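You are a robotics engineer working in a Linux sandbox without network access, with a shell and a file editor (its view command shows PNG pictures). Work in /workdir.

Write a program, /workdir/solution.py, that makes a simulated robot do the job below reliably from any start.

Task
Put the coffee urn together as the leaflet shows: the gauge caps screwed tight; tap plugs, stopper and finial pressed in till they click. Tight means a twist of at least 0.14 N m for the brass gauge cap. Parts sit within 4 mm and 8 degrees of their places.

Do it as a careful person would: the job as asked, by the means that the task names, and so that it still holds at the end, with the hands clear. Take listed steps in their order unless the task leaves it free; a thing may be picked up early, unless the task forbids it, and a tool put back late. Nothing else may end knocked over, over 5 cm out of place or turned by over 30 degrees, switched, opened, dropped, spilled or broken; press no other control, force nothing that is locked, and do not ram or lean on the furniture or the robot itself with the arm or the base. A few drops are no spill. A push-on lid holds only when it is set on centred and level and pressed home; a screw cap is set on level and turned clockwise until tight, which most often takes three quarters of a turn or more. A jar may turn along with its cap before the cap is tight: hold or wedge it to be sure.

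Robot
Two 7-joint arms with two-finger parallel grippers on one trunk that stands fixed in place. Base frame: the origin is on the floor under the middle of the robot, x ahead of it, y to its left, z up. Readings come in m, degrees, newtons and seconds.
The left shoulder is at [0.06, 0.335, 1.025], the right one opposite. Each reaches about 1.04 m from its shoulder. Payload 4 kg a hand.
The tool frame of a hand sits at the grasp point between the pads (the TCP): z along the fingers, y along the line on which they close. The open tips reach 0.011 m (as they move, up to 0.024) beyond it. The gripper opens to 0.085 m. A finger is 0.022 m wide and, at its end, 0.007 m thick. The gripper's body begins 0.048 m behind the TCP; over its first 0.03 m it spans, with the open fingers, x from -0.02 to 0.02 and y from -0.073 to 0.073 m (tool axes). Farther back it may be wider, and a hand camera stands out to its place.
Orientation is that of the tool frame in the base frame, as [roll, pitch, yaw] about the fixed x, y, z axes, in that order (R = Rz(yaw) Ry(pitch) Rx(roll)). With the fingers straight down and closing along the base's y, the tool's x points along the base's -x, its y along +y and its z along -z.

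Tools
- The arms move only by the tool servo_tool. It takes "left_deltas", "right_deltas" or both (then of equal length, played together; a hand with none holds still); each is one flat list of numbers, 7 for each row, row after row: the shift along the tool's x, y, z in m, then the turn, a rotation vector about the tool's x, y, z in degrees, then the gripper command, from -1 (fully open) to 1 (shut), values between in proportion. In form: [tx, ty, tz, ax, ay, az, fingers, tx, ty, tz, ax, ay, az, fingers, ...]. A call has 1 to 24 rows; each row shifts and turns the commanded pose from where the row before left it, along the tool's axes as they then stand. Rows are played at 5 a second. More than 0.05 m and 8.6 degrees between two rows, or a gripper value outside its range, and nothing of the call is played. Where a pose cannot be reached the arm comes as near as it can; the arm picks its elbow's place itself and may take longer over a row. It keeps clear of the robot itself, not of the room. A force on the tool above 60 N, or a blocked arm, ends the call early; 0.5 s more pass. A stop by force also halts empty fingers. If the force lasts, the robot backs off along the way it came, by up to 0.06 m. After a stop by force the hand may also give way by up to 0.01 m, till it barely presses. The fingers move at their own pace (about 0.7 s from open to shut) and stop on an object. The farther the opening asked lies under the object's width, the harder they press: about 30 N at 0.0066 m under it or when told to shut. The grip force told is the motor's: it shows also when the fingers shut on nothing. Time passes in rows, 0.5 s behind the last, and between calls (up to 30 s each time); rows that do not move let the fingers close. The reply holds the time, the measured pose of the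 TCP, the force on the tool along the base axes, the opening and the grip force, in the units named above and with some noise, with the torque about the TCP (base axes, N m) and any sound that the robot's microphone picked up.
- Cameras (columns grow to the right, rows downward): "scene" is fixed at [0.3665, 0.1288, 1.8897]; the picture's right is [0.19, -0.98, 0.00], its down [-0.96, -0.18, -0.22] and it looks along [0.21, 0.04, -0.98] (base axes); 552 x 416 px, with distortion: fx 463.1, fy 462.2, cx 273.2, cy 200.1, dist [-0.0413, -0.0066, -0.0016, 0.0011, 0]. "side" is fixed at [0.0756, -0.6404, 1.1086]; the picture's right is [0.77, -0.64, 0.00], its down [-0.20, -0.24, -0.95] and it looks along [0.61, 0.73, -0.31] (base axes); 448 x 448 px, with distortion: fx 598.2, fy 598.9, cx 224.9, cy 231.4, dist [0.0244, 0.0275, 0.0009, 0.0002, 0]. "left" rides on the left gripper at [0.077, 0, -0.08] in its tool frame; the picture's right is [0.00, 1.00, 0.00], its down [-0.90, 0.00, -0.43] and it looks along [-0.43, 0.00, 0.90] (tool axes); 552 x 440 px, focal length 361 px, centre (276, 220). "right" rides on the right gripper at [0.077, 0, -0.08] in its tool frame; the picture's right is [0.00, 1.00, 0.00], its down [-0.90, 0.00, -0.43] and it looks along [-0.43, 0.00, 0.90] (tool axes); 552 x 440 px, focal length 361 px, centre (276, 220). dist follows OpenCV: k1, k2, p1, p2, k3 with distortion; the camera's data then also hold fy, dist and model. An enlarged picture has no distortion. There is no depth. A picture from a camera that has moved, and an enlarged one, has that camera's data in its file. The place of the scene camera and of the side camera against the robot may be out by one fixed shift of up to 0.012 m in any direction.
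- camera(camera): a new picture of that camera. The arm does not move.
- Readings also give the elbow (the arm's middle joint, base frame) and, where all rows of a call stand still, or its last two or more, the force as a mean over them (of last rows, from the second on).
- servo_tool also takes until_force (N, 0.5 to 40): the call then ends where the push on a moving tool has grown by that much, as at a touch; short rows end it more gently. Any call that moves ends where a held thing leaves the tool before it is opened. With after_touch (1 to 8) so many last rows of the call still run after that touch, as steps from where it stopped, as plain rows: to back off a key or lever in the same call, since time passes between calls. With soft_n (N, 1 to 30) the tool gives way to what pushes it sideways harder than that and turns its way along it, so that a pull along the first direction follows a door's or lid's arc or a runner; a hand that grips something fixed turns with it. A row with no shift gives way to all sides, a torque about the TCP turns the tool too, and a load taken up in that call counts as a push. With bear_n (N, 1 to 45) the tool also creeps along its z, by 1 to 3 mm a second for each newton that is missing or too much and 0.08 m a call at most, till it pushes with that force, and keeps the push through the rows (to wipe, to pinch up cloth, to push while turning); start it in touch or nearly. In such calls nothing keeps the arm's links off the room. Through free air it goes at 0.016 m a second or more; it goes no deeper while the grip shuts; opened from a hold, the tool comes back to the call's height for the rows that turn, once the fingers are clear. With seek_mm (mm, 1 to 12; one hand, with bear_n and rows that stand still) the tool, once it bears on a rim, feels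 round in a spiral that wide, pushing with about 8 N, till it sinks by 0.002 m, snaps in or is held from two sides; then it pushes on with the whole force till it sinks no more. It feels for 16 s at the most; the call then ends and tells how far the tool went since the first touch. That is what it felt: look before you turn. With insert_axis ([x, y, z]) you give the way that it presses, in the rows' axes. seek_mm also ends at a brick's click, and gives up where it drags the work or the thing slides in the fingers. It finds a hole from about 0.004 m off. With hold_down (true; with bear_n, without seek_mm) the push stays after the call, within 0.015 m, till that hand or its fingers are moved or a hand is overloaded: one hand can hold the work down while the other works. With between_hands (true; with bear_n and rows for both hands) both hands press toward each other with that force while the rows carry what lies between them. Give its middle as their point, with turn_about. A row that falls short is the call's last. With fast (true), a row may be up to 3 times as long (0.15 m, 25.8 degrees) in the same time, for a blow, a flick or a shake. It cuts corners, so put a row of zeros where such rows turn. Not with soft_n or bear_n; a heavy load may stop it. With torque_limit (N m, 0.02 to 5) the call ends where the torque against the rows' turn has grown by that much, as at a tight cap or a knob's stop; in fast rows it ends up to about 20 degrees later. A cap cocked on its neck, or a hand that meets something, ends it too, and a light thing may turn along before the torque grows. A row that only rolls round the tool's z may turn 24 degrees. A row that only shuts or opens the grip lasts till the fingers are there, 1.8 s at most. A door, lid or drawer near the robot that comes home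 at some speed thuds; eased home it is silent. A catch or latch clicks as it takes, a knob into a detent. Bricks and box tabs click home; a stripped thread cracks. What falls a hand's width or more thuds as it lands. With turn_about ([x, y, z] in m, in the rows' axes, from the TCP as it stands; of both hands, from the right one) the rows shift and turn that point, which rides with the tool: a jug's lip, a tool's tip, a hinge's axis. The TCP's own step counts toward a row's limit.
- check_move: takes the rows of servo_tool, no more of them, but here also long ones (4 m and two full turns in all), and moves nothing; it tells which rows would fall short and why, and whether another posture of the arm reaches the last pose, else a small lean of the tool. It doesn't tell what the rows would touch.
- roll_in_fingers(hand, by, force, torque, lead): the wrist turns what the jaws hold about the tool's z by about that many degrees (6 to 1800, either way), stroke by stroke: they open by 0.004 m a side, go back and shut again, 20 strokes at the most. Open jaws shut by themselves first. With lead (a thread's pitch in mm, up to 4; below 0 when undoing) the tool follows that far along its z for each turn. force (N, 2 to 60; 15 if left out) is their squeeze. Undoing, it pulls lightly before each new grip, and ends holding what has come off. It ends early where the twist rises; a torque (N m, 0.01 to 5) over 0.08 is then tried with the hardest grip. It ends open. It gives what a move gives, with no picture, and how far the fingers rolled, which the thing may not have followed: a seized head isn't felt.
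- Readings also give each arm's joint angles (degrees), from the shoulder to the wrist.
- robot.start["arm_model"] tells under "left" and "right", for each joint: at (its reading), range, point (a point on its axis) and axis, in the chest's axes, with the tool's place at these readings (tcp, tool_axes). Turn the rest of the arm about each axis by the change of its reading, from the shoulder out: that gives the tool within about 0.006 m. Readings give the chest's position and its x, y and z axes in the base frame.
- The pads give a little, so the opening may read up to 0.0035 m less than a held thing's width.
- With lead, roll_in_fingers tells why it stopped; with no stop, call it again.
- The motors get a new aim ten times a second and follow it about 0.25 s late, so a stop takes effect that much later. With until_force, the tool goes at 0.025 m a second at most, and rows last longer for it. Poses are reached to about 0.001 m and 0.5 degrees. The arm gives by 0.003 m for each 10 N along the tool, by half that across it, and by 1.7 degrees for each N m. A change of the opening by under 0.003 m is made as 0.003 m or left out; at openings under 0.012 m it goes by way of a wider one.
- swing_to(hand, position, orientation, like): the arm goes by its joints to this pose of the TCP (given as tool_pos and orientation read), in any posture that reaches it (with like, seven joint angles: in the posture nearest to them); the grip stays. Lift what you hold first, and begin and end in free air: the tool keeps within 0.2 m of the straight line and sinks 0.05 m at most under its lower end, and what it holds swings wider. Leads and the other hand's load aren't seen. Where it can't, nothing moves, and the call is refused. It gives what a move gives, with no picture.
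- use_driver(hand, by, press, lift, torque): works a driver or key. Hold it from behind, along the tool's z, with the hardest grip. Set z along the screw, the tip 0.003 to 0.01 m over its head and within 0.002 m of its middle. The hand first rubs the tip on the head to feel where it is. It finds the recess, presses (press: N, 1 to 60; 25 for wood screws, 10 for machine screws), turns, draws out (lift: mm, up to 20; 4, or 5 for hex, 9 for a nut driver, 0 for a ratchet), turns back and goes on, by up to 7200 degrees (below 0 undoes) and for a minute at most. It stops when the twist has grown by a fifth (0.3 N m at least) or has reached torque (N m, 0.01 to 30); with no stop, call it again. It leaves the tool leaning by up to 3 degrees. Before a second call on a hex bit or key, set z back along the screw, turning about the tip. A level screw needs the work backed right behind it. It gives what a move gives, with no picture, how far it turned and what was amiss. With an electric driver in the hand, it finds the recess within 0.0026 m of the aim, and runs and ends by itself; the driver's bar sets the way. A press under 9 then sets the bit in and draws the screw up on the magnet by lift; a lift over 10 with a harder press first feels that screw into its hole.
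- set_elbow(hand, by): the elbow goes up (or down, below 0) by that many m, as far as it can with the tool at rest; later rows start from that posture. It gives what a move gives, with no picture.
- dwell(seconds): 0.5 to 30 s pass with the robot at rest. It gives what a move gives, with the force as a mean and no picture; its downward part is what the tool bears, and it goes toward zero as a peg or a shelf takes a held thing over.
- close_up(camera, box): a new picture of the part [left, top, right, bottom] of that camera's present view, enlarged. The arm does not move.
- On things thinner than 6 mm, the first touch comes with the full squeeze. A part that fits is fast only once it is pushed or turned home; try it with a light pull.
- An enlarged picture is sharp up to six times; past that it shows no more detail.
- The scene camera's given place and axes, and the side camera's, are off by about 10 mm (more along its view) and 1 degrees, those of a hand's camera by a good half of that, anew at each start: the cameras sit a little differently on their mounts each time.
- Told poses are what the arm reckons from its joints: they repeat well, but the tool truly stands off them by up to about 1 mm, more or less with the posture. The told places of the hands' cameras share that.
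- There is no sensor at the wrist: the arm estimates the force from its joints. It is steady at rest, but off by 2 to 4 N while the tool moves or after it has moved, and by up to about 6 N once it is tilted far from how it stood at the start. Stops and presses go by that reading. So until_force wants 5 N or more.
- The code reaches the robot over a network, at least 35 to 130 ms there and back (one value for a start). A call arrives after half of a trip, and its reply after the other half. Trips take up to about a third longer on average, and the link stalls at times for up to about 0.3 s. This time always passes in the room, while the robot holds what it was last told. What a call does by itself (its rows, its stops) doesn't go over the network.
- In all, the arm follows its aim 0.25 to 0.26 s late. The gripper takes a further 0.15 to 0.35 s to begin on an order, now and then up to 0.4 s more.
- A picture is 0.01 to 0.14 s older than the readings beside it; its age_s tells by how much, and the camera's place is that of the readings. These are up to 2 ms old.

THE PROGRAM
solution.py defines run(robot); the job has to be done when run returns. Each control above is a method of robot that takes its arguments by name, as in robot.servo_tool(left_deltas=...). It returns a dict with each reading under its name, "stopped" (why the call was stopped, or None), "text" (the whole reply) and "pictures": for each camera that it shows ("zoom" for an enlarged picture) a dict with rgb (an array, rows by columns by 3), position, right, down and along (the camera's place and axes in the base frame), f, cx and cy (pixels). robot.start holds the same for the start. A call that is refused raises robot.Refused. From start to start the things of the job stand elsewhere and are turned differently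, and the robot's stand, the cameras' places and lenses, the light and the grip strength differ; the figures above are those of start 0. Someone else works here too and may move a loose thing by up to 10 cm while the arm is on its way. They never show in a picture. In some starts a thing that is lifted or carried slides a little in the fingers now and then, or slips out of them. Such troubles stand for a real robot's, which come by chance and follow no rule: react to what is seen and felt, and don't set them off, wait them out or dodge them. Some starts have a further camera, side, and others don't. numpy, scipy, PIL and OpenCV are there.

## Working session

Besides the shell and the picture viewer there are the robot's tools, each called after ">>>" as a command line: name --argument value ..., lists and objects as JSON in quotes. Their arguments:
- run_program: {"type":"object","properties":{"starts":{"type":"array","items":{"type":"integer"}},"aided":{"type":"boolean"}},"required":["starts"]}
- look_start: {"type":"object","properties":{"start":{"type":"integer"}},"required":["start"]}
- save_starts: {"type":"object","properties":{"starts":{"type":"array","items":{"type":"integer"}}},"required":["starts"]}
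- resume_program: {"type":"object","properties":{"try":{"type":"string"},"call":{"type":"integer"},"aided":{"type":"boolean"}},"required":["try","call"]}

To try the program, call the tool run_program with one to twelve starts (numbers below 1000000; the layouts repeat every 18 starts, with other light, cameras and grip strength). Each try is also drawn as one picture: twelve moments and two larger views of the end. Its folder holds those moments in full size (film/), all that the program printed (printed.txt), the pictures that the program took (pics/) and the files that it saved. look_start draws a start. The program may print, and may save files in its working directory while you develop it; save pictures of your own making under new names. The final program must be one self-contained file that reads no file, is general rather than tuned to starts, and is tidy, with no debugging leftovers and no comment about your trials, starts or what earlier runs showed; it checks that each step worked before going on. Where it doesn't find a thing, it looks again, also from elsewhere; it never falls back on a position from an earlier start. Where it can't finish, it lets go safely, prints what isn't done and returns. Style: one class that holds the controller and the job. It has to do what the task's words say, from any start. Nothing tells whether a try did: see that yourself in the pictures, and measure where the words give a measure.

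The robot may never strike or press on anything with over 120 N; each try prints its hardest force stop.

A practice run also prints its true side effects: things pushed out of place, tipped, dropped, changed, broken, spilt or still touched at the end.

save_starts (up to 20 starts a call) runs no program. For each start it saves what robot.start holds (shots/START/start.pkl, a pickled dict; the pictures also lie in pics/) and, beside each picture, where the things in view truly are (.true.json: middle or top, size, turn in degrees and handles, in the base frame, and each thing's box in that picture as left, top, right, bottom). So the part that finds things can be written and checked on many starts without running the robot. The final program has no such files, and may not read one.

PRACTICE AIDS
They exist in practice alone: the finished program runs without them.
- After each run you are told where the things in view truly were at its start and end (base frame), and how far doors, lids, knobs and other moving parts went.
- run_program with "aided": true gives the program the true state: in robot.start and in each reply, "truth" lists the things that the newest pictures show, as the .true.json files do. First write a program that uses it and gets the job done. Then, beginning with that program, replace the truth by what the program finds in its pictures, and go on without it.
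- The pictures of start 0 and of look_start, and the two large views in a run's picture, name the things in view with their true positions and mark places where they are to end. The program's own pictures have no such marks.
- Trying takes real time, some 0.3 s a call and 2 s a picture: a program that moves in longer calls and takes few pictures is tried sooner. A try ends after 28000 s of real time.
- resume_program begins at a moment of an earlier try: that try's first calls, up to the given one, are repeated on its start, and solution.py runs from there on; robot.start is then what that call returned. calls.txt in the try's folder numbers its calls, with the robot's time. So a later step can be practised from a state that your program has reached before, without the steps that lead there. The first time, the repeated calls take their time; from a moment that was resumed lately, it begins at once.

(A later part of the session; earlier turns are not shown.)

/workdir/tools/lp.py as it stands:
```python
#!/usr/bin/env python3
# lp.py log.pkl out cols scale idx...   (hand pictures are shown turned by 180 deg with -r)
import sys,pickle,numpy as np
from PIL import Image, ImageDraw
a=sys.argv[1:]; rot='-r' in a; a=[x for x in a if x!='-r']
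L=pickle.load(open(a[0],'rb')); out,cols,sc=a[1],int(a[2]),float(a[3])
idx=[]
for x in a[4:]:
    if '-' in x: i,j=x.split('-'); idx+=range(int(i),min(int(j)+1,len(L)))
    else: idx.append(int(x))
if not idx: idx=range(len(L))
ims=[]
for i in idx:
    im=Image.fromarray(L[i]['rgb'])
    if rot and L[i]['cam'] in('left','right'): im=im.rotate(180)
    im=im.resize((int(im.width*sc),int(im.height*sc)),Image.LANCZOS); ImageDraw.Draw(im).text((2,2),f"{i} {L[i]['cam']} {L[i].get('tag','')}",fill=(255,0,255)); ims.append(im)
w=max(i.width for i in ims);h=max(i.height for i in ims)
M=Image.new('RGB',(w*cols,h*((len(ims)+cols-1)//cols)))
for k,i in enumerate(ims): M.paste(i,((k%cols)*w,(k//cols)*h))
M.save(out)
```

```bash
cd /workdir; cat src/c_*.py
```

```text
# ---------------------------------------------------------------- finding shapes in pictures

def pixels(view, pose, points):
    seen = apply(inverse(view.tool @ view.mount) @ pose, points)
    return view.centre + view.f * seen[..., :2] / np.maximum(seen[..., 2:], 1.0)


def pixel_size(view, pose):
    """Millimetres for a pixel at the place of the pose."""
    return max(apply(inverse(view.tool @ view.mount), pose[:3, 3])[2], 60.0) / view.f


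def sample(image, places):
    """The image at places (..., ..., 2); zero outside it."""
    return cv2.remap(image, (places - 0.5).astype(np.float32), None, cv2.INTER_LINEAR)


def in_sight(view, form, pose, points, others):
    """Which points of the shape show in the picture; others are (shape, pose) that may hide them."""
    eye = (view.tool @ view.mount)[:3, 3]
    places = pixels(view, pose, points)
    seen = ((places > 4) & (places < np.array(view.tone.shape[1::-1]) - 4)).all(1)
    seen &= ~hidden(form, points, apply(inverse(pose), eye), -0.4)
    for other, at in [(view.gripper, view.tool), *others]:
        seen &= ~hidden(other, apply(inverse(at) @ pose, points), apply(inverse(at), eye), -0.4)
    return seen


def outline(view, form, pose, spacing, others=()):
    """The edge points of the shape that show in the picture, and their normals there."""
    eye = apply(inverse(pose), (view.tool @ view.mount)[:3, 3])
    points, directions = edge_points(form, eye, spacing)
    seen = in_sight(view, form, pose, points, others)
    points, directions = points[seen], directions[seen]
    along = pixels(view, pose, points + 0.1 * directions) - pixels(view, pose, points)
    along /= np.linalg.norm(along, axis=1, keepdims=True) + 1e-12
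    return points, along[:, ::-1] * (1, -1)


def edge_field(view, step):
    """Edge direction (as a doubled angle) times a saturating strength, for a search in steps of so many pixels."""
    step = round(max(step, 0.7) * 2) / 2
    if step not in view.fields:
        sigma = max(0.7, step / 3)
        tone = cv2.GaussianBlur(view.tone, (0, 0), sigma)
        gx, gy = (cv2.Sobel(tone, cv2.CV_32F, dx, 1 - dx, scale=(sigma + 0.5) / 8) for dx in (1, 0))
        xx, yy, xy = ((a * b).sum(2) for a, b in ((gx, gx), (gy, gy), (gx, gy)))
        field = np.dstack([xx - yy, 2 * xy]) / (xx + yy + EDGE_CONTRAST ** 2)[..., None]
        view.fields[step] = cv2.GaussianBlur(field, (0, 0), step / 2.5)
    return view.fields[step]


def match(view, form, pose, shifts, step, others=()):
    """How well the picture's edges agree with the shape at the pose, for each shift along its axes."""
    scale = pixel_size(view, pose)
    points, normals = outline(view, form, pose, max(2 * step, 4 * scale), others)
    if len(points) < 12:
        return np.zeros(len(shifts))
    doubled = np.c_[normals[:, 0] ** 2 - normals[:, 1] ** 2, 2 * normals[:, 0] * normals[:, 1]]
    found = sample(edge_field(view, step / scale), pixels(view, pose, points + shifts[:, None]))
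    return np.einsum('snk,nk->s', found, doubled) / len(points)


def tint(view, form, pose, shifts, others=()):
    """The share of the shape's spots that show its colour, for each shift along its axes."""
    spots = form.spots[in_sight(view, form, pose, form.spots, others)]
    if len(spots) == 0:
        return np.ones(len(shifts))
    if form.colour not in view.fields:
        logs = np.log((cv2.GaussianBlur(view.rgb.astype(np.float32), (0, 0), 0.7) + 6) / (view.white + 6))
        marks = np.dstack([logs[..., 0] - logs[..., 1], logs[..., 1] - logs[..., 2], logs.max(2)])
        low, high = np.array(COLOURS[form.colour]).T
        view.fields[form.colour] = ((marks > low) & (marks < high)).all(2).astype(np.float32)
    return sample(view.fields[form.colour], pixels(view, pose, spots + shifts[:, None])).mean(1)


def grid(reach, step):
    """Shifts up to the reach along each of three axes."""
    axes = [np.arange(-(r // step), r // step + 1) * step for r in reach]
    return np.stack(np.meshgrid(*axes), -1).reshape(-1, 3).astype(float)


def scan(view, form, anchors, shifts, step, others=()):
    """The likeliest pose of the shape around each anchor (shifts along the base's axes), the best first."""
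    found = []
    for anchor in anchors:
        own = shifts @ anchor[:3, :3]
        share = tint(view, form, anchor, own, others)
        own, share = own[share > 0.4], share[share > 0.4]
        if len(own):
            scores = match(view, form, anchor, own, step, others) * share
            found.append((scores.max(), anchor @ pose_of(own[scores.argmax()])))
    return sorted(found, key=lambda item: -item[0])


def home_in(view, form, pose, reach, step, turn=(0, 0, 0), others=(), pivot=(0, 0, 0)):
    """The best pose within a reach along the shape's axes and a turn either way, in ever finer steps."""
    reach, turn = np.array(reach, float), np.array(turn, float)
    size = np.linalg.norm(edge_points(form, UP * 1000, 6)[0] - pivot, axis=1).max()
    while True:
        shifts, turn_step = grid(reach, step), np.degrees(1.5 * step / size)
        count = int(np.linalg.norm(turn) / turn_step + 0.5)
        trials = [nudged(pose, np.r_[0, 0, 0, turn * k / max(count, 1)], pivot) for k in range(-count, count + 1)]
        scores = np.array([match(view, form, trial, shifts, step, others)
                           * (1 + tint(view, form, trial, shifts, others)) for trial in trials])
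        best, shift = np.unravel_index(scores.argmax(), scores.shape)
        pose = trials[best] @ pose_of(shifts[shift])
        if step < 1.5 * pixel_size(view, pose) or step < 0.7:
            return pose
        turn *= min(1, turn_step / (np.linalg.norm(turn) + 1e-9))
        reach, step = np.minimum(reach, 1.01 * step), step / 2


def likeness(view, form, pose, others=()):
    """From 0 to 1: how well the picture's edges and colours bear out the shape at this pose."""
    here = np.zeros((1, 3))
    edges = match(view, form, pose, here, max(1.5 * pixel_size(view, pose), 0.6), others)[0]
    return edges * min(1.0, 0.2 + tint(view, form, pose, here, others)[0])


def share_in_sight(view, form, pose, others=()):
    """The share of the shape's edges that neither the picture's border nor another thing hides."""
    eye = apply(inverse(pose), (view.tool @ view.mount)[:3, 3])
    points = edge_points(form, eye, 4)[0]
    return in_sight(view, form, pose, points, others).sum() / max((~hidden(form, points, eye, -0.4)).sum(), 1)


def nearest_edges(view, form, pose, reach, others=()):
    """For each edge point of the shape, the clearest edge of the picture within reach (mm) across it."""
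    scale = pixel_size(view, pose)
    points, normals = outline(view, form, pose, 4 * scale, others)
    if len(points) == 0:
        return SimpleNamespace(points=points, normals=normals, places=normals, scale=scale, count=1)
    places = pixels(view, pose, points)
    width = max(1.5, reach / scale)
    offsets = np.arange(-width - 1, width + 1.01, 0.5)
    across = places[:, None] + offsets[:, None] * normals[:, None]
    along = (normals[:, ::-1] * (1, -1))[:, None]
    profile = sum(sample(view.smooth, across + k * along) for k in (-1.5, 0, 1.5)) / 3
    slope, offsets = np.linalg.norm(profile[:, 2:] - profile[:, :-2], axis=2), offsets[1:-1]
    before, here, after = slope[:, :-2], slope[:, 1:-1], slope[:, 2:]
    merit = np.where((here >= before) & (here > after), here, 0) * np.exp(-(offsets[1:-1] / width) ** 2)
    best = np.arange(len(points)), merit.argmax(1)
    bend = before[best] - 2 * here[best] + after[best] - 1e-9
    offset = offsets[1:-1][best[1]] + np.clip(0.25 * (before[best] - after[best]) / bend, -0.25, 0.25)
    clear = merit.max(1) > 0.6 * EDGE_CONTRAST
    return SimpleNamespace(points=points[clear], normals=normals[clear], scale=scale, count=len(points),
                           places=(places + offset[:, None] * normals)[clear])


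def misfit(view, pose, edges):
    """Millimetres by which each edge point lies beside its edge in the picture."""
    return ((pixels(view, pose, edges.points) - edges.places) * edges.normals).sum(1) * edges.scale


def robust_step(residuals, values, spreads, tolerance):
    """One outlier-proof least-squares step; each value is drawn toward zero by its spread."""
    start = residuals(values)
    free = np.flatnonzero(spreads)
    slopes = np.array([residuals(values + 0.01 * np.eye(len(values))[k]) - start for k in free]).T / 0.01
    prior = 1 / np.asarray(spreads, float)[free] ** 2
    change = np.zeros(len(free))
    for _ in range(8):
        weights = 1 / (1 + ((start + slopes @ change) / tolerance) ** 2) ** 2 / EDGE_NOISE ** 2
        change = -np.linalg.solve((slopes.T * weights) @ slopes + np.diag(prior),
                                  slopes.T @ (weights * start) + prior * values[free])
    values = values.copy()
    values[free] += change
    return values


def refine(view, form, pose, spreads, others=(), pivot=(0, 0, 0), reaches=(1.0, 0.7, 0.5)):
    """The pose fitted to the picture's edges, and the share of the shape's edges that bear it out."""
    change = np.zeros(6)
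    for reach in reaches:
        edges = nearest_edges(view, form, nudged(pose, change, pivot), reach, others)
        if len(edges.points) < 8:
            return pose, 0.0
        tolerance = max(reach, 1.5 * edges.scale) / 2
        change = robust_step(lambda c: misfit(view, nudged(pose, c, pivot), edges), change, spreads, tolerance)
    pose = nudged(pose, change, pivot)
    return pose, (np.abs(misfit(view, pose, edges)) < max(0.3, 0.8 * edges.scale)).sum() / edges.count


def fit_in_fingers(view, kind, known, others):
    """The pose of a held part that may have slid since it was known, and its likeness."""
    form, spot = SHAPES[kind], apply(inverse(known) @ view.tool, (0, 0, 12))
    sight = spot - apply(inverse(known) @ view.tool, view.mount[:3, 3])
    sight /= np.linalg.norm(sight)
    across = np.cross(sight, (0, 1, 0))
    if kind in WIDE:
        sway = 2.0 if abs(spot[1]) > 20 else 0.3
        spreads = [2, 0.4, 2, sway, 1.5, sway]
        starts = [home_in(view, form, known, (6, 0, 7.5), 1.5, (0, 0, 0), others, spot),
                  home_in(view, form, known, (4, 0, 4), 2, (3.5 * sway, 0, 0), others, spot)]
    else:
        spreads = [2, 0.4, 2, 0.3, 0.4, 0]
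        shifts = np.outer(np.arange(-7, 7.1, 0.5), across)
        scores = match(view, form, known, shifts, 1, others) * (1 + tint(view, form, known, shifts, others))
        starts = [known @ pose_of(shifts[scores.argmax()])]
    fits = [refine(view, form, pose, spreads, others, spot)[0] for pose in (known, *starts)]
    qualities = [likeness(view, form, pose, others) - 0.04 * (pose is not fits[0]) for pose in fits]
    pose = fits[np.argmax(qualities)]
    if kind not in WIDE:  # A small part's size in the picture tells too little of its distance.
        pose = pose @ pose_of(sight * (sight @ (apply(inverse(pose) @ known, spot) - spot)))
    return pose, max(qualities)


def triangulate(first, second, form, pose, depths, others=()):
    """The pose as fitted in the first view, moved along the line of sight to where the second bears it out best."""
    sight = pose[:3, 3] - (first.tool @ first.mount)[:3, 3]
    trials = [shifted(pose, sight / sight[2] * depth) for depth in depths]
    fits = [refine(second, form, trial, [0.4, 0.4, 0.1, 0, 0, 0], others, reaches=(0.5,))[0] for trial in trials]
    qualities = [likeness(second, form, fit, others) for fit in fits]
    return trials[np.argmax(qualities)], max(qualities)


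def calibrate(views, urn_poses, finger_poses=()):
    """The camera's true seat on the hand and the urn's pose, from how urn and fingers appeared in each view."""
    urn_marks = np.array(circle(198, 75, 4) + [(*at, z) for at in GAUGES for z in (116, 195)]
                         + [(*at, 108) for at in TAPS] + [(*FILLER, 186)])
    finger_marks = np.array([(10, y, z) for y in (-46, 46) for z in (-15, 8)])
    first = upright(*urn_poses[0][:3, 3], yaw_of(urn_poses[0]))
    spreads = np.array([7, 7, 7, 0.8, 0.8, 0.8, 30, 30, 30, 0.1, 0.1, 10])

    def errors(view, mount, pose, appeared, marks):
        change = pixels(SimpleNamespace(**{**vars(view), 'mount': mount}), pose, marks) - pixels(view, appeared, marks)
        return change.ravel() * pixel_size(view, appeared @ pose_of(marks.mean(0)))

    def residuals(values):
        mount, urn = nudged(views[0].mount, values[:6]), nudged(first, values[6:])
        return np.concatenate([errors(view, mount, urn, pose, urn_marks) for view, pose in zip(views, urn_poses)]
                              + [4 * errors(view, mount, view.tool, pose, finger_marks) for view, pose in finger_poses]
                              + [0.5 * values / spreads])

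    fit = least_squares(residuals, np.zeros(12), loss='soft_l1', f_scale=1.0)
    return nudged(views[0].mount, fit.x[:6]), nudged(first, fit.x[6:]), np.sqrt(np.mean(fit.fun[:-12] ** 2))
```

```bash
cd /workdir; cat src/d_*.py
```

```text
class UrnBuilder:
    """Drives both arms and puts the coffee urn together."""

    def __init__(self, robot):
        self.robot = robot
        self.state = robot.start
        self.fingers = {hand: 85.0 for hand in SIDES}
        self.mounts = {hand: inverse(self.tool(hand)) @ self.told_camera(robot.start['pictures'][hand])
                       for hand in SIDES}
        self.aims = {hand: None for hand in SIDES}
        self.whites = {}
        self.table = TABLE.z
        self.things = []
        self.last_seen = dict.fromkeys(SHAPES, 110.0)
        self.held = None

    # ------------------------------------------------------------ arms

    def call(self, control, **arguments):
        reply = getattr(self.robot, control)(**arguments)
        if 'left_tool_pos' in reply:
            self.state = reply
        return reply

    def tool(self, hand):
        axes = Rotation.from_euler('xyz', self.state[f'{hand}_orientation'], degrees=True).as_matrix()
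        return pose_of(1000 * np.array(self.state[f'{hand}_tool_pos']), axes)

    def width(self, hand):
        return 1000 * self.state[f'{hand}_width']

    def origin(self, hand):
        """Where the next rows begin: at the tool, or at its last aim if something holds it back from there."""
        return self.tool(hand) if self.aims[hand] is None else self.aims[hand]

    def rows(self, hand, poses):
        """One row of servo_tool for each pose."""
        rows = []
        for start, end in zip([self.origin(hand), *poses], poses):
            step = inverse(start) @ end
            turn = Rotation.from_matrix(step[:3, :3]).as_rotvec(degrees=True)
            rows.append([*step[:3, 3] / 1000, *turn, np.clip(1 - self.fingers[hand] / 42.5, -1, 1)])
        return np.array(rows)

    def move(self, hand, *goals, step=35.0, **options):
        """Goes straight from goal to goal, with a short rest at each; gives the last reply."""
        poses = []
        for start, goal in zip([self.origin(hand), *goals], goals):
            poses += between(start, goal, step) + [goal]
        rows = self.rows(hand, poses)
        for first in range(0, len(rows), 24):
            reply = self.call('servo_tool', **{f'{hand}_deltas': rows[first:first + 24].ravel().tolist()}, **options)
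            if reply['stopped']:
                break
        held_back = 'until_force' in options and gap_between(self.tool(hand), goals[-1])[0] > 2.2
        self.aims[hand] = goals[-1] if held_back and not reply['stopped'] and 'out of reach' not in reply['text'] else None
        self.trace(hand, goals[-1], reply)  #DEV
        return reply

    def go(self, hand, *goals, **options):
        """A move through free air that has to arrive."""
        reply = self.move(hand, *goals, **options)
        if not reply['stopped'] and gap_between(self.tool(hand), goals[-1])[0] > 3:
            self.call('dwell', seconds=1.0)
            self.aims[hand] = None
        distance, angle = gap_between(self.tool(hand), goals[-1])
        if reply['stopped'] or distance > 6 or angle > 3:
            raise RuntimeError(f'the {hand} hand did not get where it should: {reply["stopped"] or "out of reach"}')

    def feel_for_hole(self, hand):
        """Bears down lightly and feels round in a spiral till the tool sinks."""
        self.aims[hand] = None
        rows = self.rows(hand, [self.tool(hand)] * 2)
        reply = self.call('servo_tool', **{f'{hand}_deltas': rows.ravel().tolist()}, bear_n=9, seek_mm=3,
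                          insert_axis=(-UP @ self.tool(hand)[:3, :3]).tolist())
        self.trace(hand, None, reply, 'bear')  #DEV
        return reply

    def set_fingers(self, hand, width):
        self.fingers[hand] = width
        row = self.rows(hand, [self.tool(hand)])[0]
        reply = self.call('servo_tool', **{f'{hand}_deltas': [0.0] * 6 + [float(row[6])]})
        self.trace(hand, None, reply)  #DEV
        return reply

    def swing(self, hand, pose, like=EASY_POSTURE):
        angles = Rotation.from_matrix(pose[:3, :3]).as_euler('xyz', degrees=True)
        self.call('swing_to', hand=hand, position=(pose[:3, 3] / 1000).tolist(), orientation=angles.tolist(), like=like)
        self.aims[hand] = None
        self.trace(hand, pose, self.state, 'swing')  #DEV

    def rise(self, hand):
        """Straight up, above everything on the table, and back toward the shoulder where the arm is too short."""
        pose = self.tool(hand)
        if pose[2, 3] < FREE_HEIGHT - 15:
            self.move(hand, self.within_reach(hand, shifted(pose, UP * (FREE_HEIGHT - pose[2, 3]))))

    def within_reach(self, hand, pose):
        """The pose, drawn in level toward the shoulder as far as the arm's length asks."""
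        wrist = apply(pose, (0, 0, -310)) - SHOULDERS[hand]
        room = np.sqrt(max(705 ** 2 - wrist[2] ** 2, 1)) / np.hypot(*wrist[:2])
        return shifted(pose, wrist * (1, 1, 0) * min(room - 1, 0))

    def park(self, hand):
        """Takes the hand out of the way and unwinds its arm."""
        self.rise(hand)
        self.swing(hand, pose_of((470, 70 + 340 * SIDES[hand], FREE_HEIGHT), hand_axes(0, 25)))

    # ------------------------------------------------------------ keeping clear

    def obstacles(self, *without):
        return [(SHAPES[thing.kind], thing.pose) for thing in self.things
                if not any(thing is other for other in (*without, self.held))]

    def gaps(self, poses, opening, obstacles, within, load=None):
        """Distances from the hand, and from a load given as (kind, pose in the hand), to each solid near its poses."""
        points = hand_skin(round(opening))
        if load:
            points = np.r_[points, apply(load[1], skin(SHAPES[load[0]], 6))]
        points = np.vstack([apply(pose, points) for pose in poses])
        points = points[points[:, 2] < self.table + 340]
        gaps = [gap for form, pose in obstacles for gap in gaps_to(form, apply(inverse(pose), points), within)]
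        return np.array(gaps + [within if points[:, 2].min(initial=np.inf) > self.table + 0.5 else -1])

    def strain(self, hand, poses):
        """A cost for poses near the ends of the arm's reach or turned far from its line."""
        cost = 0.0
        for pose in poses:
            wrist, tcp = apply(pose, [(0, 0, -310), (0, 0, 0)]) - SHOULDERS[hand]
            span, facing = np.linalg.norm(wrist), np.cross(pose[:3, 1], -UP)
            aside = np.degrees(np.arctan2(np.cross(tcp, facing)[2], tcp[:2] @ facing[:2]))
            if not 285 < span < 712 or abs(aside) > 125:
                return np.inf
            cost = max(cost, (aside / 35) ** 2 + max(span - 660, 350 - span, 0) / 12)
        return cost

    def travel(self, hand, goal):
        """Brings the hand to the goal over the things in the way, no higher than needed."""
        other = 'left' if hand == 'right' else 'right'
        if (self.tool(other)[1, 3] - 70) * SIDES[other] < 300 or self.tool(other)[2, 3] < FREE_HEIGHT - 50:
            self.park(other)
        load = self.held and (self.held.kind, self.held.grip)
        for _ in range(2):
            start = self.tool(hand)
            for height in np.arange(min(start[2, 3], goal[2, 3]), FREE_HEIGHT + 100, 25):
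                ends = [self.within_reach(hand, shifted(pose, UP * max(height - pose[2, 3], 0))) for pose in (start, goal)]
                across = [ends[0], *between(*ends, 25)]
                if self.gaps(across, max(self.width(hand), self.fingers[hand]), self.obstacles(), 25, load).min() > 20:
                    break
            goals = [pose for pose, end in zip(ends, (start, goal)) if gap_between(pose, end)[0] > 1] + [goal]
            if self.can_follow(hand, goals):
                return self.go(hand, *goals)
            self.park(hand)
        raise RuntimeError(f'the {hand} arm cannot reach its goal')

    def can_follow(self, hand, goals):
        reply = self.call('check_move', **{f'{hand}_deltas': self.rows(hand, goals).ravel().tolist()})
        if 'every row' not in reply['text']: self.note('check', reply['text'])  #DEV
        return 'every row is in reach' in reply['text']

    # ------------------------------------------------------------ looking

    @staticmethod
    def told_camera(picture):
        left, _, right = np.linalg.svd(np.array([picture['right'], picture['down'], picture['along']]).T)
        return pose_of(1000 * np.array(picture['position']), left @ right)

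    def look(self, hand, box=None):
        """A picture of the hand's camera, or of a box of its view, ready for fitting shapes."""
        if box is None:
            picture = self.call('camera', camera=hand)['pictures'][hand]
        else:
            picture = self.call('close_up', camera=hand, box=box)['pictures']['zoom']
        rgb = np.asarray(picture['rgb'])
        if hand not in self.whites:
            values = rgb.reshape(-1, 3).astype(np.float32)
            light = values.mean(1)
            plain = (np.ptp(values, axis=1) < 0.3 * light) & (light > np.percentile(light, 40))
            self.whites[hand] = np.median(values[plain], 0)
        tone = np.sqrt(rgb.astype(np.float32) / 255 + 0.01)
        view = SimpleNamespace(hand=hand, rgb=rgb, tone=tone, smooth=cv2.GaussianBlur(tone, (0, 0), 0.7), fields={},
                               f=picture['f'], centre=np.array([picture['cx'], picture['cy']]), white=self.whites[hand],
                               tool=self.tool(hand), mount=self.mounts[hand], gripper=gripper_shape(self.width(hand))[0])
        self.keep(view)  #DEV
        return view

    def look_closer(self, view, kind, pose):
        """An enlarged picture of a thing that shows in the view."""
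        places = pixels(view, pose, skin(SHAPES[kind], 20))
        size = np.array(view.rgb.shape[1::-1])
        half = size / 2 * np.clip(((np.ptp(places, axis=0) + 24) / size).max(), 0.25, 1)
        middle = np.clip((places.min(0) + places.max(0)) / 2, half, size - half)
        return self.look(view.hand, [int(edge) for edge in (*middle - half, *middle + half)])

    def look_from(self, hand, eye, heading, tilt):
        """A picture taken with the camera at the eye point."""
        axes = hand_axes(heading, tilt)
        self.fingers[hand] = self.fingers[hand] if self.held else 85.0
        self.travel(hand, self.within_reach(hand, pose_of(eye - axes @ self.mounts[hand][:3, 3], axes)))
        return self.look(hand)

    def overview(self, hand, number=0):
        """A picture of the hand's half of the table; each number is another viewpoint."""
        x, y, z, heading, tilt = VIEWPOINTS[number]
        return self.look_from(hand, np.array([x, 110 + y * SIDES[hand], self.table + z]), heading * SIDES[hand], tilt)

    def view_of_urn(self, hand, aside, tilt):
        """A near picture of the urn, from so many degrees off the arm's line to it."""
        middle = apply(self.one_of('urn').pose, (-50, 0, 150))
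        heading = np.degrees(np.arctan2(*(middle - SHOULDERS[hand])[1::-1])) + aside * SIDES[hand]
        return self.look_from(hand, middle - 270 * hand_axes(heading, tilt) @ self.mounts[hand][:3, 2], heading, tilt)

    def calibrate_camera(self, hand):
        """Finds how the camera sits on its mount, first by the fingers, then by the urn seen from three sides."""
        view = self.overview(hand, 1)
        fingers = home_in(view, view.gripper, view.tool, (20, 20, 20), 2)
        fingers, support = refine(view, view.gripper, fingers, [3, 3, 3, 1, 1, 1], reaches=(1, 0.7, 0.5, 0.4))
        self.note('fingers', support)  #DEV
        self.mounts[hand] = view.mount = inverse(fingers) @ view.tool @ view.mount
        urn = self.one_of('urn') or self.find_urn(view)
        views = [self.view_of_urn(hand, aside, tilt) for aside, tilt in ((-55, 35), (0, 42), (50, 38))]
        for depths in ((-6, -3, 0, 3, 6), (0,)):
            urns = [max((self.settle(view, urn, shifted(urn.pose, UP * depth), 5) for depth in depths),
                        key=lambda fit: fit[1]) for view in views]
            fingers = [(view, refine(view, view.gripper, view.tool, [1, 1, 1, 0.5, 0.5, 0.5], reaches=(0.7, 0.5, 0.4))[0])
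                       for view in views]
            self.mounts[hand], urn.pose, error = calibrate(views, [fit[0] for fit in urns], fingers)
            self.note('calibrated', hand, [fit[1] for fit in urns], error, urn.pose[:3, 3], yaw_of(urn.pose))  #DEV
            for view in views:
                view.mount = self.mounts[hand]
        self.table = urn.pose[2, 3]
        if error > 1.2:
            raise RuntimeError(f'the {hand} camera does not see the urn clearly')

    def one_of(self, kind):
        return next((thing for thing in self.things if thing.kind == kind), None)

    def find_urn(self, view):
        anchors = [upright(x, y, self.table, yaw) for x in range(600, 861, 65) for y in range(-85, 306, 65)
                   for yaw in range(-40, 41, 8)]
        urn = SimpleNamespace(kind='urn', seated=True)
        fits = [self.settle(view, urn, shifted(pose, UP * depth), 8)
                for _, pose in scan(view, URN, anchors, grid((33, 33, 0), 5), 5)[:4] for depth in (-6, 0, 6)]
        urn.pose, quality = max(fits, key=lambda fit: fit[1])
        self.note('urn', urn.pose[:3, 3], quality)  #DEV
        if quality < 0.3:
            raise RuntimeError('the urn is not to be seen')
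        self.things.append(urn)
        return urn

    def in_front_of(self, view, thing):
        """All that may hide a thing in the view."""
        return self.obstacles(thing) + ([(SHAPES[self.held.kind], view.tool @ self.held.grip)] if self.held else [])

    def settle(self, view, thing, pose, reach, pivot=None, by_colour=True):
        """The pose of a thing at rest that lies within reach of a guess, and how well the picture bears it out."""
        form, others = SHAPES[thing.kind], self.in_front_of(view, thing)
        if not by_colour:
            form = SimpleNamespace(**{**vars(form), 'spots': form.spots[:0]})
        is_urn = thing.kind == 'urn'
        turn = reach * (0.4 * (reach > 3) if is_urn else 0.7 if thing.kind in OBLONG else 0.0)
        pivot = pivot if pivot is not None else (-50, 0, 170) if is_urn else (0, 0, 0)
        pose = home_in(view, form, pose, (reach, reach, 0), max(reach / 5, 0.8), (0, 0, turn), others, pivot)
        spreads = [2, 2, 1, 0.3, 0.3, 0.5] if is_urn else [2, 2, 0.4, 0, 0, turn]
        pose, support = refine(view, form, pose, spreads, others, pivot)
        quality = likeness(view, form, pose, others)
        self.mark(view, SHAPES[thing.kind], pose, others, quality)  #DEV
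        return pose, quality

    def candidates(self, view, kind):
        """Likely poses of a loose thing of this kind in an overview, the best first."""
        rack = self.one_of('rack')
        if kind in RACK_FEET:
            if rack is None:
                return []
            anchors = [rack.pose @ upright(0, y, RACK_FEET[kind]) for y in range(-90, 91, 15)]
            return scan(view, SHAPES[kind], anchors, grid((3, 8, 0), 1.5) @ rack.pose[:3, :3].T, 1.5,
                        [(SHAPES['rack'], rack.pose)])
        step = 2.5 if kind in ('seal', 'cap', 'stopper', 'finial') else 4.5
        tiles = [(x, y) for x in range(TABLE.x[0] + 30, TABLE.x[1], 60) for y in range(TABLE.y[0] + 30, TABLE.y[1], 60)]
        tiles = [tile for tile in tiles if in_sight(view, shape(), upright(*tile, self.table), np.zeros((1, 3)), ())[0]]
        anchors = [upright(*tile, self.table, yaw) for tile in tiles for yaw in range(-90, 90, 7 if kind in OBLONG else 180)]
        return scan(view, SHAPES[kind], anchors, grid((32, 32, 0), step), step)

    def overlaps(self, kind, pose):
        """Whether a thing here would stand inside one that is already known."""
        points = apply(pose, skin(SHAPES[kind], 5))
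        return any(min(gaps_to(form, apply(inverse(at), points), 1), default=0) < -1.4
                   or np.linalg.norm(at[:2, 3] - pose[:2, 3]) < 10
                   for form, at in self.obstacles(*[self.one_of('rack')] * (kind in RACK_FEET)) if form is not SHAPES['rack'] or kind not in RACK_FEET)

    def take_stock(self, view):
        """Forgets the loose things that are no longer where they were, and searches the view for all that are missing."""
        for thing in [thing for thing in self.things if not thing.seated and thing is not self.held]:
            if share_in_sight(view, SHAPES[thing.kind], thing.pose, self.obstacles(thing)) > 0.5:
                pose, quality = self.settle(view, thing, thing.pose, 2)
                if quality < 0.6 * SURE[thing.kind]:
                    pose, quality = self.settle(self.look_closer(view, thing.kind, thing.pose), thing, thing.pose, 3)
                if quality < 0.6 * SURE[thing.kind]:
                    self.note('gone', thing.kind, quality)  #DEV
                    self.forget(thing)
        for kind in SURE:
            missing, tried = COUNTS[kind] - sum(thing.kind == kind for thing in self.things), []
            for score, pose in self.candidates(view, kind) if missing else ():
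                if missing == 0 or len(tried) > 5 or score < 0.1:
                    break
                if any(gap_between(pose, other)[0] < 8 for other in tried) or self.overlaps(kind, pose):
                    continue
                tried.append(pose)
                missing -= self.confirm(view, kind, pose)

    def confirm(self, view, kind, pose):
        """Enters a candidate among the known things if a closer look bears it out."""
        thing = SimpleNamespace(kind=kind, seated=False)
        pose, rough = self.settle(view, thing, pose, 4)
        if rough < 0.6 * SURE[kind] or share_in_sight(view, SHAPES[kind], pose, self.obstacles()) < 0.4:
            return False
        close = self.look_closer(view, kind, pose)
        thing.pose, quality = self.settle(close, thing, pose, 4.5)
        rivals = [self.settle(close, SimpleNamespace(kind=rival), pose, 4)[1] + lead for rival, lead in RIVALS.get(kind, ())]
        self.note('confirm', kind, thing.pose[:3, 3], rough, quality, rivals)  #DEV
        if quality < max([SURE[kind], *rivals]):
            return False
        self.things.append(thing)
        return True

    def carry_along(self, base, pose):
        """Enters a thing's new pose; what sits on the urn goes along with it."""
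        change = pose @ inverse(base.pose)
        for thing in [thing for thing in self.things if thing.seated] if base.kind == 'urn' else [base]:
            thing.pose = change @ thing.pose

    def forget(self, thing):
        self.last_seen[thing.kind] = thing.pose[1, 3]
        self.things = [other for other in self.things if other is not thing]
```

```bash
cd /workdir; cat src/e_*.py; cat dev/hooks.py; cat tools/s.py; cat tools/o.sh tools/pv.py tools/last.sh
```

```text
    # ------------------------------------------------------------ planning

    def grips(self, kind):
        """Ways to hold a part: their cost, and the tool's pose in the part's frame."""
        how = HANDLING[kind]
        for rank, tilt in enumerate(how.tilts):
            axes = hand_axes(0, tilt)
            for x, y in how.spots:
                yield 1.5 * rank, pose_of((x - how.back, y, how.low) - axes @ (-11, 0, tip_of(how.width)), axes)

    @staticmethod
    def spins(kind, pose):
        """The poses in which a part looks the same as in this one."""
        return [pose @ upright(yaw=yaw) for yaw in range(0, 360, 180 if kind in OBLONG else 15)]

    def cheapest(self, hand, options, obstacles, kind, grip):
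        """The best of (cost, way, opening, ...), once reach and room along each way are counted in."""
        options = sorted(((cost + self.strain(hand, way), way, *rest) for cost, way, *rest in options), key=lambda o: o[0])
        best = (np.inf,)
        for cost, way, opening, *rest in options:
            if cost >= best[0]:
                break
            poses = [way[0]] + [pose for a, b in zip(way, way[1:]) for pose in between(a, b, 12)]
            poses += [shifted(way[-1], UP * rise) for rise in range(30, 240, 30)]
            gaps = np.r_[self.gaps(poses, opening, obstacles, 7), self.gaps(poses[:1], HANDLING[kind].width, obstacles, 7)]
            cost += (np.maximum(7 - gaps, 0) ** 2).sum() / 6 if gaps.min() > 0.3 else np.inf
            best = min(best, (cost, way, opening, *rest), key=lambda o: o[0])
        return best

    def plan_pick(self, hand, part, grip):
        """The way from the grasp back into free air, the opening, and the part's pose that goes with them."""
        how, options = HANDLING[part.kind], []
        for pose in self.spins(part.kind, part.pose):
            grasp = pose @ grip
            back = np.cross(grasp[:3, 1], UP)
            for cost, out in ((0, 0), (3, 35), (4, 70)):
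                way = [grasp, shifted(grasp, UP * how.lift), shifted(grasp, UP * (how.lift + 15) + back * out)]
                options += [(cost + 2 * rank, way, how.width + spare, pose) for rank, spare in enumerate(how.spare)]
        return self.cheapest(hand, options, self.obstacles(part), part.kind, grip)

    def plan_place(self, hand, part, grip, base, seat):
        """The way from the seat back into free air, the opening, and the seat as turned for this hand."""
        how, options = HANDLING[part.kind], []
        for pose in self.spins(part.kind, seat):
            home = base.pose @ pose @ grip
            way = [home, shifted(home, UP * (how.entry + 5))]
            way.append(shifted(way[-1], self.way_out(part.kind)))
            options.append((0, way, how.width + how.spare[-1], pose))
        return self.cheapest(hand, options, self.obstacles(part), part.kind, grip)

    def way_out(self, kind):
        """From just over a part's entry to where the way up is free."""
        slide = HANDLING[kind].slide
        return -slide * self.one_of('urn').pose[:3, 0] if slide else UP * 18

    def plan(self, kind, base, seat):
        """Which loose part of this kind to take, with which hand, and how."""
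        plans = []
        for part in [thing for thing in self.things if thing.kind == kind and not thing.seated]:
            for hand in SIDES:
                if (part.pose[1, 3] - base.pose[1, 3]) * SIDES[hand] < -120:
                    continue
                for cost, grip in self.grips(kind):
                    if all(cost < plan.cost for plan in plans):
                        pick = self.plan_pick(hand, part, grip)
                        cost += pick[0] + (self.plan_place(hand, part, grip, base, seat)[0] if pick[0] < np.inf else 0)
                        if cost < np.inf:
                            plans.append(SimpleNamespace(cost=cost, hand=hand, part=part, grip=grip, way=pick[1],
                                                         opening=pick[2], pose=pick[3]))
        if not plans:
            raise RuntimeError(f'there is no room to take the {kind} and put it in')
        return min(plans, key=lambda plan: plan.cost)

    # ------------------------------------------------------------ taking a part

    def loose(self, kind):
        return [thing for thing in self.things if thing.kind == kind and not thing.seated]

    def find(self, kind):
        """Makes sure that a loose part of this kind is known and still there, looking from more places if need be."""
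        side = self.loose(kind)[0].pose[1, 3] if self.loose(kind) else self.last_seen[kind]
        hands = sorted(SIDES, key=lambda hand: -SIDES[hand] * (side - 110))
        for numbers in (range(2), range(2, len(VIEWPOINTS))):
            for hand in hands:
                for number in numbers:
                    self.take_stock(self.overview(hand, number))
                    if self.loose(kind):
                        return
        raise RuntimeError(f'the {kind} is not to be seen')

    def pick(self, plan):
        hand, part, how = plan.hand, plan.part, HANDLING[plan.part.kind]
        self.note('pick', part.kind, hand, plan.cost, plan.opening, yaw_of(plan.pose), lean_of(plan.grip))  #DEV
        self.fingers[hand] = plan.opening
        self.travel(hand, plan.way[-1])
        pose, quality = self.settle(self.look(hand), part, plan.pose, 5)
        self.note('before', pose[:3, 3] - plan.pose[:3, 3], quality, self.true(part.kind, pose))  #DEV
        if quality < 0.6 * SURE[part.kind]:
            self.forget(part)
            raise RuntimeError(f'the {part.kind} is no longer where it was')
        part.pose = pose
        way = [pose @ inverse(plan.pose) @ step for step in plan.way]
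        self.go(hand, way[1], step=15)
        blocked = self.move(hand, way[0], step=10, until_force=8)['stopped']
        grasp = self.tool(hand)
        if not blocked:
            self.set_fingers(hand, how.width - 2.3 if how.soft else 0)
        if blocked or not how.soft and abs(self.width(hand) - how.width + 0.3) > 2.2:
            self.set_fingers(hand, plan.opening)
            self.move(hand, *way[1:], step=12)
            self.forget(part)
            raise RuntimeError(f'the fingers did not get round the {part.kind}')
        part.grip, part.hand, part.opening = inverse(grasp) @ pose, hand, plan.opening
        part.grip[1, 3] = inverse(plan.grip)[1, 3]
        self.held = part
        self.go(hand, *way[1:], step=12)
        self.check_grip(self.look(hand))

    def check_grip(self, view):
        """Makes sure that the part is still in the fingers, and measures how it sits there."""
        part = self.held
        known = view.tool @ part.grip
        pose, quality = fit_in_fingers(view, part.kind, known, self.obstacles())
        self.mark(view, SHAPES[part.kind], known, self.obstacles(), 0)  #DEV
        self.note('grip', quality, self.true(part.kind, pose))  #DEV
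        if gap_between(known, pose)[0] > 2: self.note('slid', (inverse(known) @ pose)[:3, 3], gap_between(known, pose)[1])  #DEV
        if quality < 0.2 if HANDLING[part.kind].soft else self.width(part.hand) < 1.2:
            part.pose, self.held = known, None
            self.forget(part)
            raise RuntimeError(f'the {part.kind} has slipped out of the fingers')
        if quality > 0.3:
            part.grip = inverse(view.tool) @ pose

    # ------------------------------------------------------------ putting it in

    def check_base(self, view, base, seat):
        """Measures anew the thing that a part goes on; what sits on the urn goes along with it."""
        if share_in_sight(view, SHAPES[base.kind], base.pose, self.in_front_of(view, base)) < 0.22:
            return
        pose, quality = self.settle(view, base, base.pose, 3, seat[:3, 3], by_colour=False)
        self.note('base', base.kind, apply(pose, seat[:3, 3]) - apply(base.pose, seat[:3, 3]), yaw_of(pose), quality)  #DEV
        if quality < 0.25:
            raise RuntimeError(f'the {base.kind} is not to be seen where it was')
        self.carry_along(base, pose)

    def place(self, base, seat):
        """Brings the held part into its seat on the base and lets it go."""
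        part, hand, how = self.held, self.held.hand, HANDLING[self.held.kind]
        cost, *plan = self.plan_place(hand, part, inverse(part.grip), base, seat)
        if cost == np.inf:
            raise RuntimeError(f'there is no room to put the {part.kind} in as it is held')
        way, opening, seat = plan

        def above(height, aside=(0, 0, 0)):
            home = base.pose @ seat
            home = upright(*home[:3, 3] - how.short * base.pose[:3, 0], yaw_of(home))
            return shifted(home, UP * height + aside) @ inverse(part.grip)

        def look():
            view = self.look(hand)
            self.check_grip(view)
            self.check_base(view, base, seat)

        self.note('place', cost, yaw_of(seat))  #DEV
        if part.kind == 'tray':
            self.check_base(self.view_of_urn(hand, 15, 40), base, seat)
        self.travel(hand, way[-1])
        look()
        if how.slide:
            self.go(hand, above(how.entry + 6, self.way_out(part.kind)), step=10)
        for aside in TRIES_ASIDE:
            self.move(hand, above(how.entry + 6, aside), step=10, until_force=10)
            look()
            self.go(hand, above(how.entry + 4, aside))
            if self.insert(part, above(0, aside)):
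                break
        else:
            self.move(hand, above(how.entry + 6), above(how.entry + 6, self.way_out(part.kind)), step=10)
            raise RuntimeError(f'the {part.kind} does not go into its seat')
        if how.short:
            self.move(hand, shifted(self.tool(hand), (how.short - 1) * base.pose[:3, 0]), step=2)
        self.set_fingers(hand, opening)
        part.pose, part.seated, self.held = base.pose @ seat, True, None
        self.leave(hand, part.kind)

    def insert(self, part, home):
        """Lowers the tool from just over the part's guides to its home pose; tells whether the part went in."""
        hand, how = part.hand, HANDLING[part.kind]

        def height():
            return self.tool(hand)[2, 3] - home[2, 3]

        for _ in range(3):
            for level in [level for level in (how.entry - 8, 17) if 2 < level < min(how.entry, height()) - 5] + [-1.5]:
                if self.move(hand, shifted(home, UP * level), step=8, until_force=8)['stopped']:
                    break
            self.note('height', height(), self.true(part.kind, self.tool(hand) @ part.grip))  #DEV
            before = height()
            if before < (7 if how.clicks else 3) or how.soft or part.kind == 'glass' and before > 85:
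                break
            self.feel_for_hole(hand)
            if height() > before - 1.5:
                break
            home[:2, 3] = self.tool(hand)[:2, 3]
        # A part that has slid down in the fingers arrives early.
        done = height() < (3.5 if part.kind in WIDE else min(how.entry - 1, 12))
        if done and how.clicks:
            done = any('snap' in self.move(hand, shifted(home, -UP * 28), step=4, until_force=force)['text']
                       for force in (22, 36))
        if self.aims[hand] is not None:
            self.move(hand, self.tool(hand), step=8)
        return done

    def leave(self, hand, kind):
        """Draws the opened fingers off a part in its seat."""
        lifted = shifted(self.tool(hand), UP * 24)
        self.go(hand, lifted, shifted(lifted, self.way_out(kind)), step=12)

    def inspect(self, hand, part):
        """Measures from two viewpoints how far a part lies beside and above the seat where it should be."""
        first = self.look(hand)
        pose, quality = self.settle(first, part, part.pose, 3)
        tool = self.tool(hand)
        self.go(hand, shifted(tool, UP * 15), shifted(tool, UP * 15 + 110 * np.cross(tool[:3, 1], UP)))
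        second = self.look(hand)
        pose, support = triangulate(first, second, SHAPES[part.kind], pose, np.arange(-3, 13), self.obstacles(part))
        self.mark(second, SHAPES[part.kind], pose, self.obstacles(part), support)  #DEV
        self.note('seated', part.kind, pose[:3, 3] - part.pose[:3, 3], quality, support, self.true(part.kind, pose, True))  #DEV
        return pose, min(quality, support)

    def check_seat(self, part):
        """Makes sure that a part that was let go sits as it should; if not, it counts as loose again."""
        if part.kind == 'grid':
            form, view = SHAPES['grid'], self.look(part.hand)
            if tint(view, form, part.pose, np.zeros((1, 3)), self.obstacles(part))[0] > 0.7:
                return
        elif part.kind == 'tray':
            view = self.view_of_urn(part.hand, 15, 40)
            part.pose, quality = self.settle(view, part, part.pose, 3)
            self.note('seated', part.kind, (inverse(self.one_of('urn').pose) @ part.pose)[:3, 3], quality, self.true(part.kind, part.pose, True))  #DEV
            return
        else:
            pose, quality = self.inspect(part.hand, part)
            part.pose[:2, 3] = pose[:2, 3]
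            if quality > 0.15:
                return
        self.forget(part)
        raise RuntimeError(f'the {part.kind} does not sit as it should')

    def tighten(self, cap):
        """Screws a cap that rests on its neck down until the twist rises."""
        urn = self.one_of('urn')
        tips = shifted(cap.pose, UP * (14 + tip_of(28)))[:3, 3]
        options = [(self.strain(hand, [pose_of(tips, hand_axes(0, 0))]), hand) for hand in SIDES]
        hand = min(options)[1]
        self.fingers[hand] = 40
        self.travel(hand, pose_of(tips + UP * 40, hand_axes(0, 0)))
        view = self.look(hand)
        self.check_base(view, urn, inverse(urn.pose) @ cap.pose)
        neck = min((apply(urn.pose, (*at, 204 + tip_of(28))) for at in GAUGES), key=lambda p: np.linalg.norm(p - tips))
        self.go(hand, pose_of(neck + UP * 20, hand_axes(0, 0)), step=15)
        self.go(hand, pose_of(neck, hand_axes(0, 0)), step=10, until_force=8)
        for _ in range(4):
            reply = self.call('roll_in_fingers', hand=hand, by=1500, force=20, torque=CAP_TORQUE, lead=CAP_PITCH)
            self.trace(hand, None, reply)  #DEV
            if 'rose to the torque' in reply['text']:
                break
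        else:
            raise RuntimeError('a gauge cap does not get tight')
        self.set_fingers(hand, 42)
        self.leave(hand, 'cap')
        cap.pose = shifted(cap.pose, UP * (CAP_TIGHT - 190))

    # ------------------------------------------------------------ the job

    def put_in(self, kind, base, seat):
        for _ in range(5):
            try:
                if self.held:
                    self.check_grip(self.look(self.held.hand))
                else:
                    self.find(kind)
                    self.pick(self.plan(kind, base, seat))
                part = self.held
                self.place(base, seat)
                self.check_seat(part)
                return part
            except RuntimeError as trouble:
                print(f'{kind}: {trouble}')
                last = trouble
        raise last

    def build(self):
        for hand in SIDES:
            self.park(hand)
        for hand in SIDES:
            self.calibrate_camera(hand)
            self.take_stock(self.overview(hand))
        for kind, base, seat in LEAFLET:
            part = self.put_in(kind, self.one_of(base), seat)
            if kind == 'cap':
                self.tighten(part)
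        for hand in SIDES:
            self.park(hand)


def run(robot):
    UrnBuilder(robot).build()


# ---- development hooks
import pickle, time, contextlib, traceback
np.set_printoptions(precision=2, suppress=True, linewidth=200)
NAMES={'pot':'inner coffee pot','basket':'brass filter basket','spreader':'water spreader','lid':'domed urn lid','tray':'urn drip tray','grid':'black drip grid','glass':'gauge glass','seal':'orange gauge seal','finial':'brass finial','cap':'brass gauge cap','blue plug':'blue tap plug','red plug':'red tap plug','stopper':'black filler stopper'}
def _fmt(x):
    if isinstance(x,(float,np.floating)): return f'{x:.2f}'
    if isinstance(x,np.ndarray): return '['+' '.join(f'{v:.1f}' for v in x.ravel())+']'
    if isinstance(x,(list,tuple)): return '('+' '.join(_fmt(v) for v in x)+')'
    return str(x)
def _note(self,*a): print('  ',*[_fmt(x) for x in a],flush=True)
def _trace(self,hand,goal,r,tag=''):
    T=self.tool(hand); e=''
    if goal is not None: e='e'+_fmt(T[:3,3]-goal[:3,3])+_fmt(Rotation.from_matrix(T[:3,:3]@goal[:3,:3].T).as_rotvec(degrees=True))
    extra=[l[:150] for l in r['text'].split('\n') if l.strip() and not l.startswith(('left_','right_','chest','t:')) and 'joints allow' not in l]
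    print(f"#{self.n} t={r['t']:.0f} {hand[0]}{tag} {_fmt(T[:3,3])} {e} F{_fmt(np.array(r[hand+'_wrist_force']))} w={self.width(hand):.1f} g={r[hand+'_gripper_force']} j={np.round(r[hand+'_joint angles']).astype(int).tolist()} {extra or ''}".replace(', ',','),flush=True)
def _keep(self,view):
    view.index=len(self.views); view.marks=[]; view.truth=self.truth; view.width=self.width(view.hand); view.n=self.n; self.views.append(view); print(f'   pic {view.index} #{self.n}')
    for v in self.views[:-6]:
        for k in('tone','smooth','fields'): v.__dict__.pop(k,None) if v.index<len(self.views)-30 else None
def _mark(self,view,form,pose,others,q):
    view.marks.append(([k for k,f in SHAPES.items() if f is form][0],pose,q,pixels(view,pose,outline(view,form,pose,6*pixel_size(view,pose),others)[0]).astype(np.float32)))
def _true(self,kind,pose,rel=False):
    c=[t for t in self.truth or [] if t['name']==NAMES.get(kind)]
    if not c: return ''
    half=c[0]['size'][2]*500
    mid=apply(pose,(0,0,half)); t=min(c,key=lambda t:np.linalg.norm(np.array(t['centre'])*1000-mid)); p=np.array(t['centre'])*1000
    return f"| true-est {_fmt(p-mid)} tilt {t['tilt']}"+(f" at {_fmt(p-(717,110,720))} z {_fmt(np.array(t['foot_top_z'])*1000-720)} yaw {t['yaw']}" if rel else '')
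_call=UrnBuilder.call
def _call2(self,control,**k):
    t=time.time(); r=_call(self,control,**k); self.n+=1
    s=self.spent.setdefault(control,[0,0]); s[0]+=1; s[1]+=time.time()-t
    if r.get('truth'): self.truth=r['truth']
    return r
UrnBuilder.note=_note; UrnBuilder.trace=_trace; UrnBuilder.keep=_keep; UrnBuilder.mark=_mark; UrnBuilder.true=_true; UrnBuilder.call=_call2
def run(robot):
    b=UrnBuilder(robot); b.views=[]; b.n=0; b.spent={}; b.truth=robot.start.get('truth'); t=time.time()
    with open('out.txt','w') as f, contextlib.redirect_stdout(f):
        try: b.build()
        except Exception: print(traceback.format_exc())
        print('spent',{k:(v[0],round(v[1])) for k,v in b.spent.items()},round(time.time()-t),'cpu',round(time.process_time()))
        pickle.dump([{**{k:v for k,v in vars(v).items() if k not in('tone','smooth','fields','gripper','rgb')},'png':cv2.imencode('.png',v.rgb)[1]} for v in b.views],open('log.pkl','wb'))
    print(*[l[:200] for l in open('out.txt').read().split('\n') if l and not l.startswith(('#','  '))][-12:],sep='\n')
#!/usr/bin/env python3
"""s.py run-suffix... : one line for each part"""
import sys,glob,re
def short(v): return re.sub(r'-?0\.0\b','0',v)
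for suf in sys.argv[1:]:
    R=sorted(glob.glob(f'/workdir/runs/*{suf}'))[-1]; out=[R.split('/')[-1]]; pic=0
    for l in open(R+'/out.txt'):
        l=l.rstrip(); w=l.split()
        if not w: continue
        te=re.search(r'true-est (\[[^]]*\]) tilt (\d+)',l)
        def err(lim=2.2):
            if not te: return ''
            v=[float(x) for x in te.group(1)[1:-1].split()]
            return (short(te.group(1)) if max(map(abs,v))>lim else '')+(f't{te.group(2)}' if int(te.group(2))>1 else '')
        if l.startswith('   pic '): pic=int(w[1])
        elif w[0]=='pick': out.append(f"p{pic+1} {' '.join(w[1:-5])} {w[-5][0]} c{float(w[-4]):.0f} T{180-float(w[-1]):.0f}")
        elif w[0]=='before': out[-1]+=' b'+re.search(r'\] (\S+)',l).group(1)+err()
        elif w[0]=='grip': out[-1]+=' g'+l.split('|')[0].split(None,1)[1].strip()+err()
        elif w[0]=='base': out[-1]+=' B'+w[-1]
        elif w[0]=='height': out[-1]+=f' h{float(w[1]):.1f}'+err()
        elif w[0] in('seated','tight'): out[-1]+=' S'+short(re.search(r'(\[.*?)( \||$)',l).group(1))+err()
        elif w[0]=='cap': out[-1]+=' cap'+w[-1]
        elif w[0] in('gone','check','moved','slid','!'): out[-1]+=' <'+' '.join(w)[:90]+'>'
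        elif l.startswith('#'):
            if 'bear' in l: out[-1]+=' SEEK'
            for m in re.findall(r'heard: (\w+)',l): out[-1]+=' *'+m
            for m in re.findall(r'fingers rolled: (-?[\d.]+)',l): out[-1]+=' r'+m
            m=re.search(r'stopped in row \d+ \(\w+ hand\): ([^;"\']*)',l)
            if m and not re.match('the force on the tool changed|it sank',m.group(1)): out[-1]+=f' <{w[0]} {m.group(1)[:60]}>'
        elif not l.startswith((' ','spent','Traceback')): out[-1]+=' !! '+l[:110]
    print('\n'.join(out))
#!/bin/bash
# o.sh run-suffix: the run's log without the joint angles
R=$(ls -d /workdir/runs/*$1 | tail -1); grep -v '^  File\|^    ' $R/out.txt | sed 's/ j=\[[^]]*\]//; s/ g=0\.[0-9]//; s/ w=85\..//; s/-0\.0\b/0/g; s/\b0\.0\b/0/g; s/.stopped in row [0-9]* ([a-z]* hand): the force on the tool changed[^"]*"/STOP/' | awk '/^   pic /{printf "%s", " p"$2; next} {printf "\n%s", $0} END{print ""}' | cut -c1-${W:-220}
"""pv.py run indices... [c=cols s=scale m=0]: montage of logged pictures with the fitted outlines"""
import sys,glob,pickle,cv2,numpy as np
opt=dict(a.split('=') for a in sys.argv[2:] if '=' in a); idx=[a for a in sys.argv[2:] if '=' not in a]
d=sorted(glob.glob(f'/workdir/runs/*{sys.argv[1]}'))[-1]; L=pickle.load(open(d+'/log.pkl','rb')); ks=[]
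for a in idx: ks+=list(range(int(a.split(':')[0]),int(a.split(':')[1]))) if ':' in a else [int(a)]
sc=float(opt.get('s',.75)); cols=int(opt.get('c',4)); ims=[]
for k in ks:
    v=L[k]; im=cv2.resize(cv2.imdecode(v['png'],1),None,fx=sc,fy=sc,interpolation=cv2.INTER_AREA if sc<1 else cv2.INTER_CUBIC); txt=str(v['index'])
    if opt.get('m','1')=='1':
        for kind,pose,q,px in v['marks'][-int(opt.get('n',20)):]:
            for u in px*sc-.5: cv2.circle(im,(int(u[0]*16),int(u[1]*16)),10,(255,0,255) if kind!='urn' else (0,255,0),-1,cv2.LINE_AA,4)
            txt+=f' {kind[:4]}{q:.2f}'
    cv2.putText(im,txt,(2,12),0,0.4,(255,255,0),1); ims.append(im)
h,w=ims[0].shape[:2]; M=np.zeros((h*((len(ims)+cols-1)//cols),w*min(cols,len(ims)),3),np.uint8)
for k,i in enumerate(ims): M[k//cols*h:k//cols*h+i.shape[0],k%cols*w:k%cols*w+i.shape[1]]=i[:h,:w]
cv2.imwrite('/workdir/v/a.png',M[...,::-1])
#!/bin/bash
# prints the newest run's text and makes a montage
R=$(ls -d /workdir/runs/* | tail -1); echo $R; grep -v '^\.\.\.\.' $R/out.txt | cut -c1-300 | tail -n +${1:-1}
python3 /workdir/tools/lp.py $R/log.pkl /workdir/v/a.png ${2:-5} ${3:-0.6} $4
```

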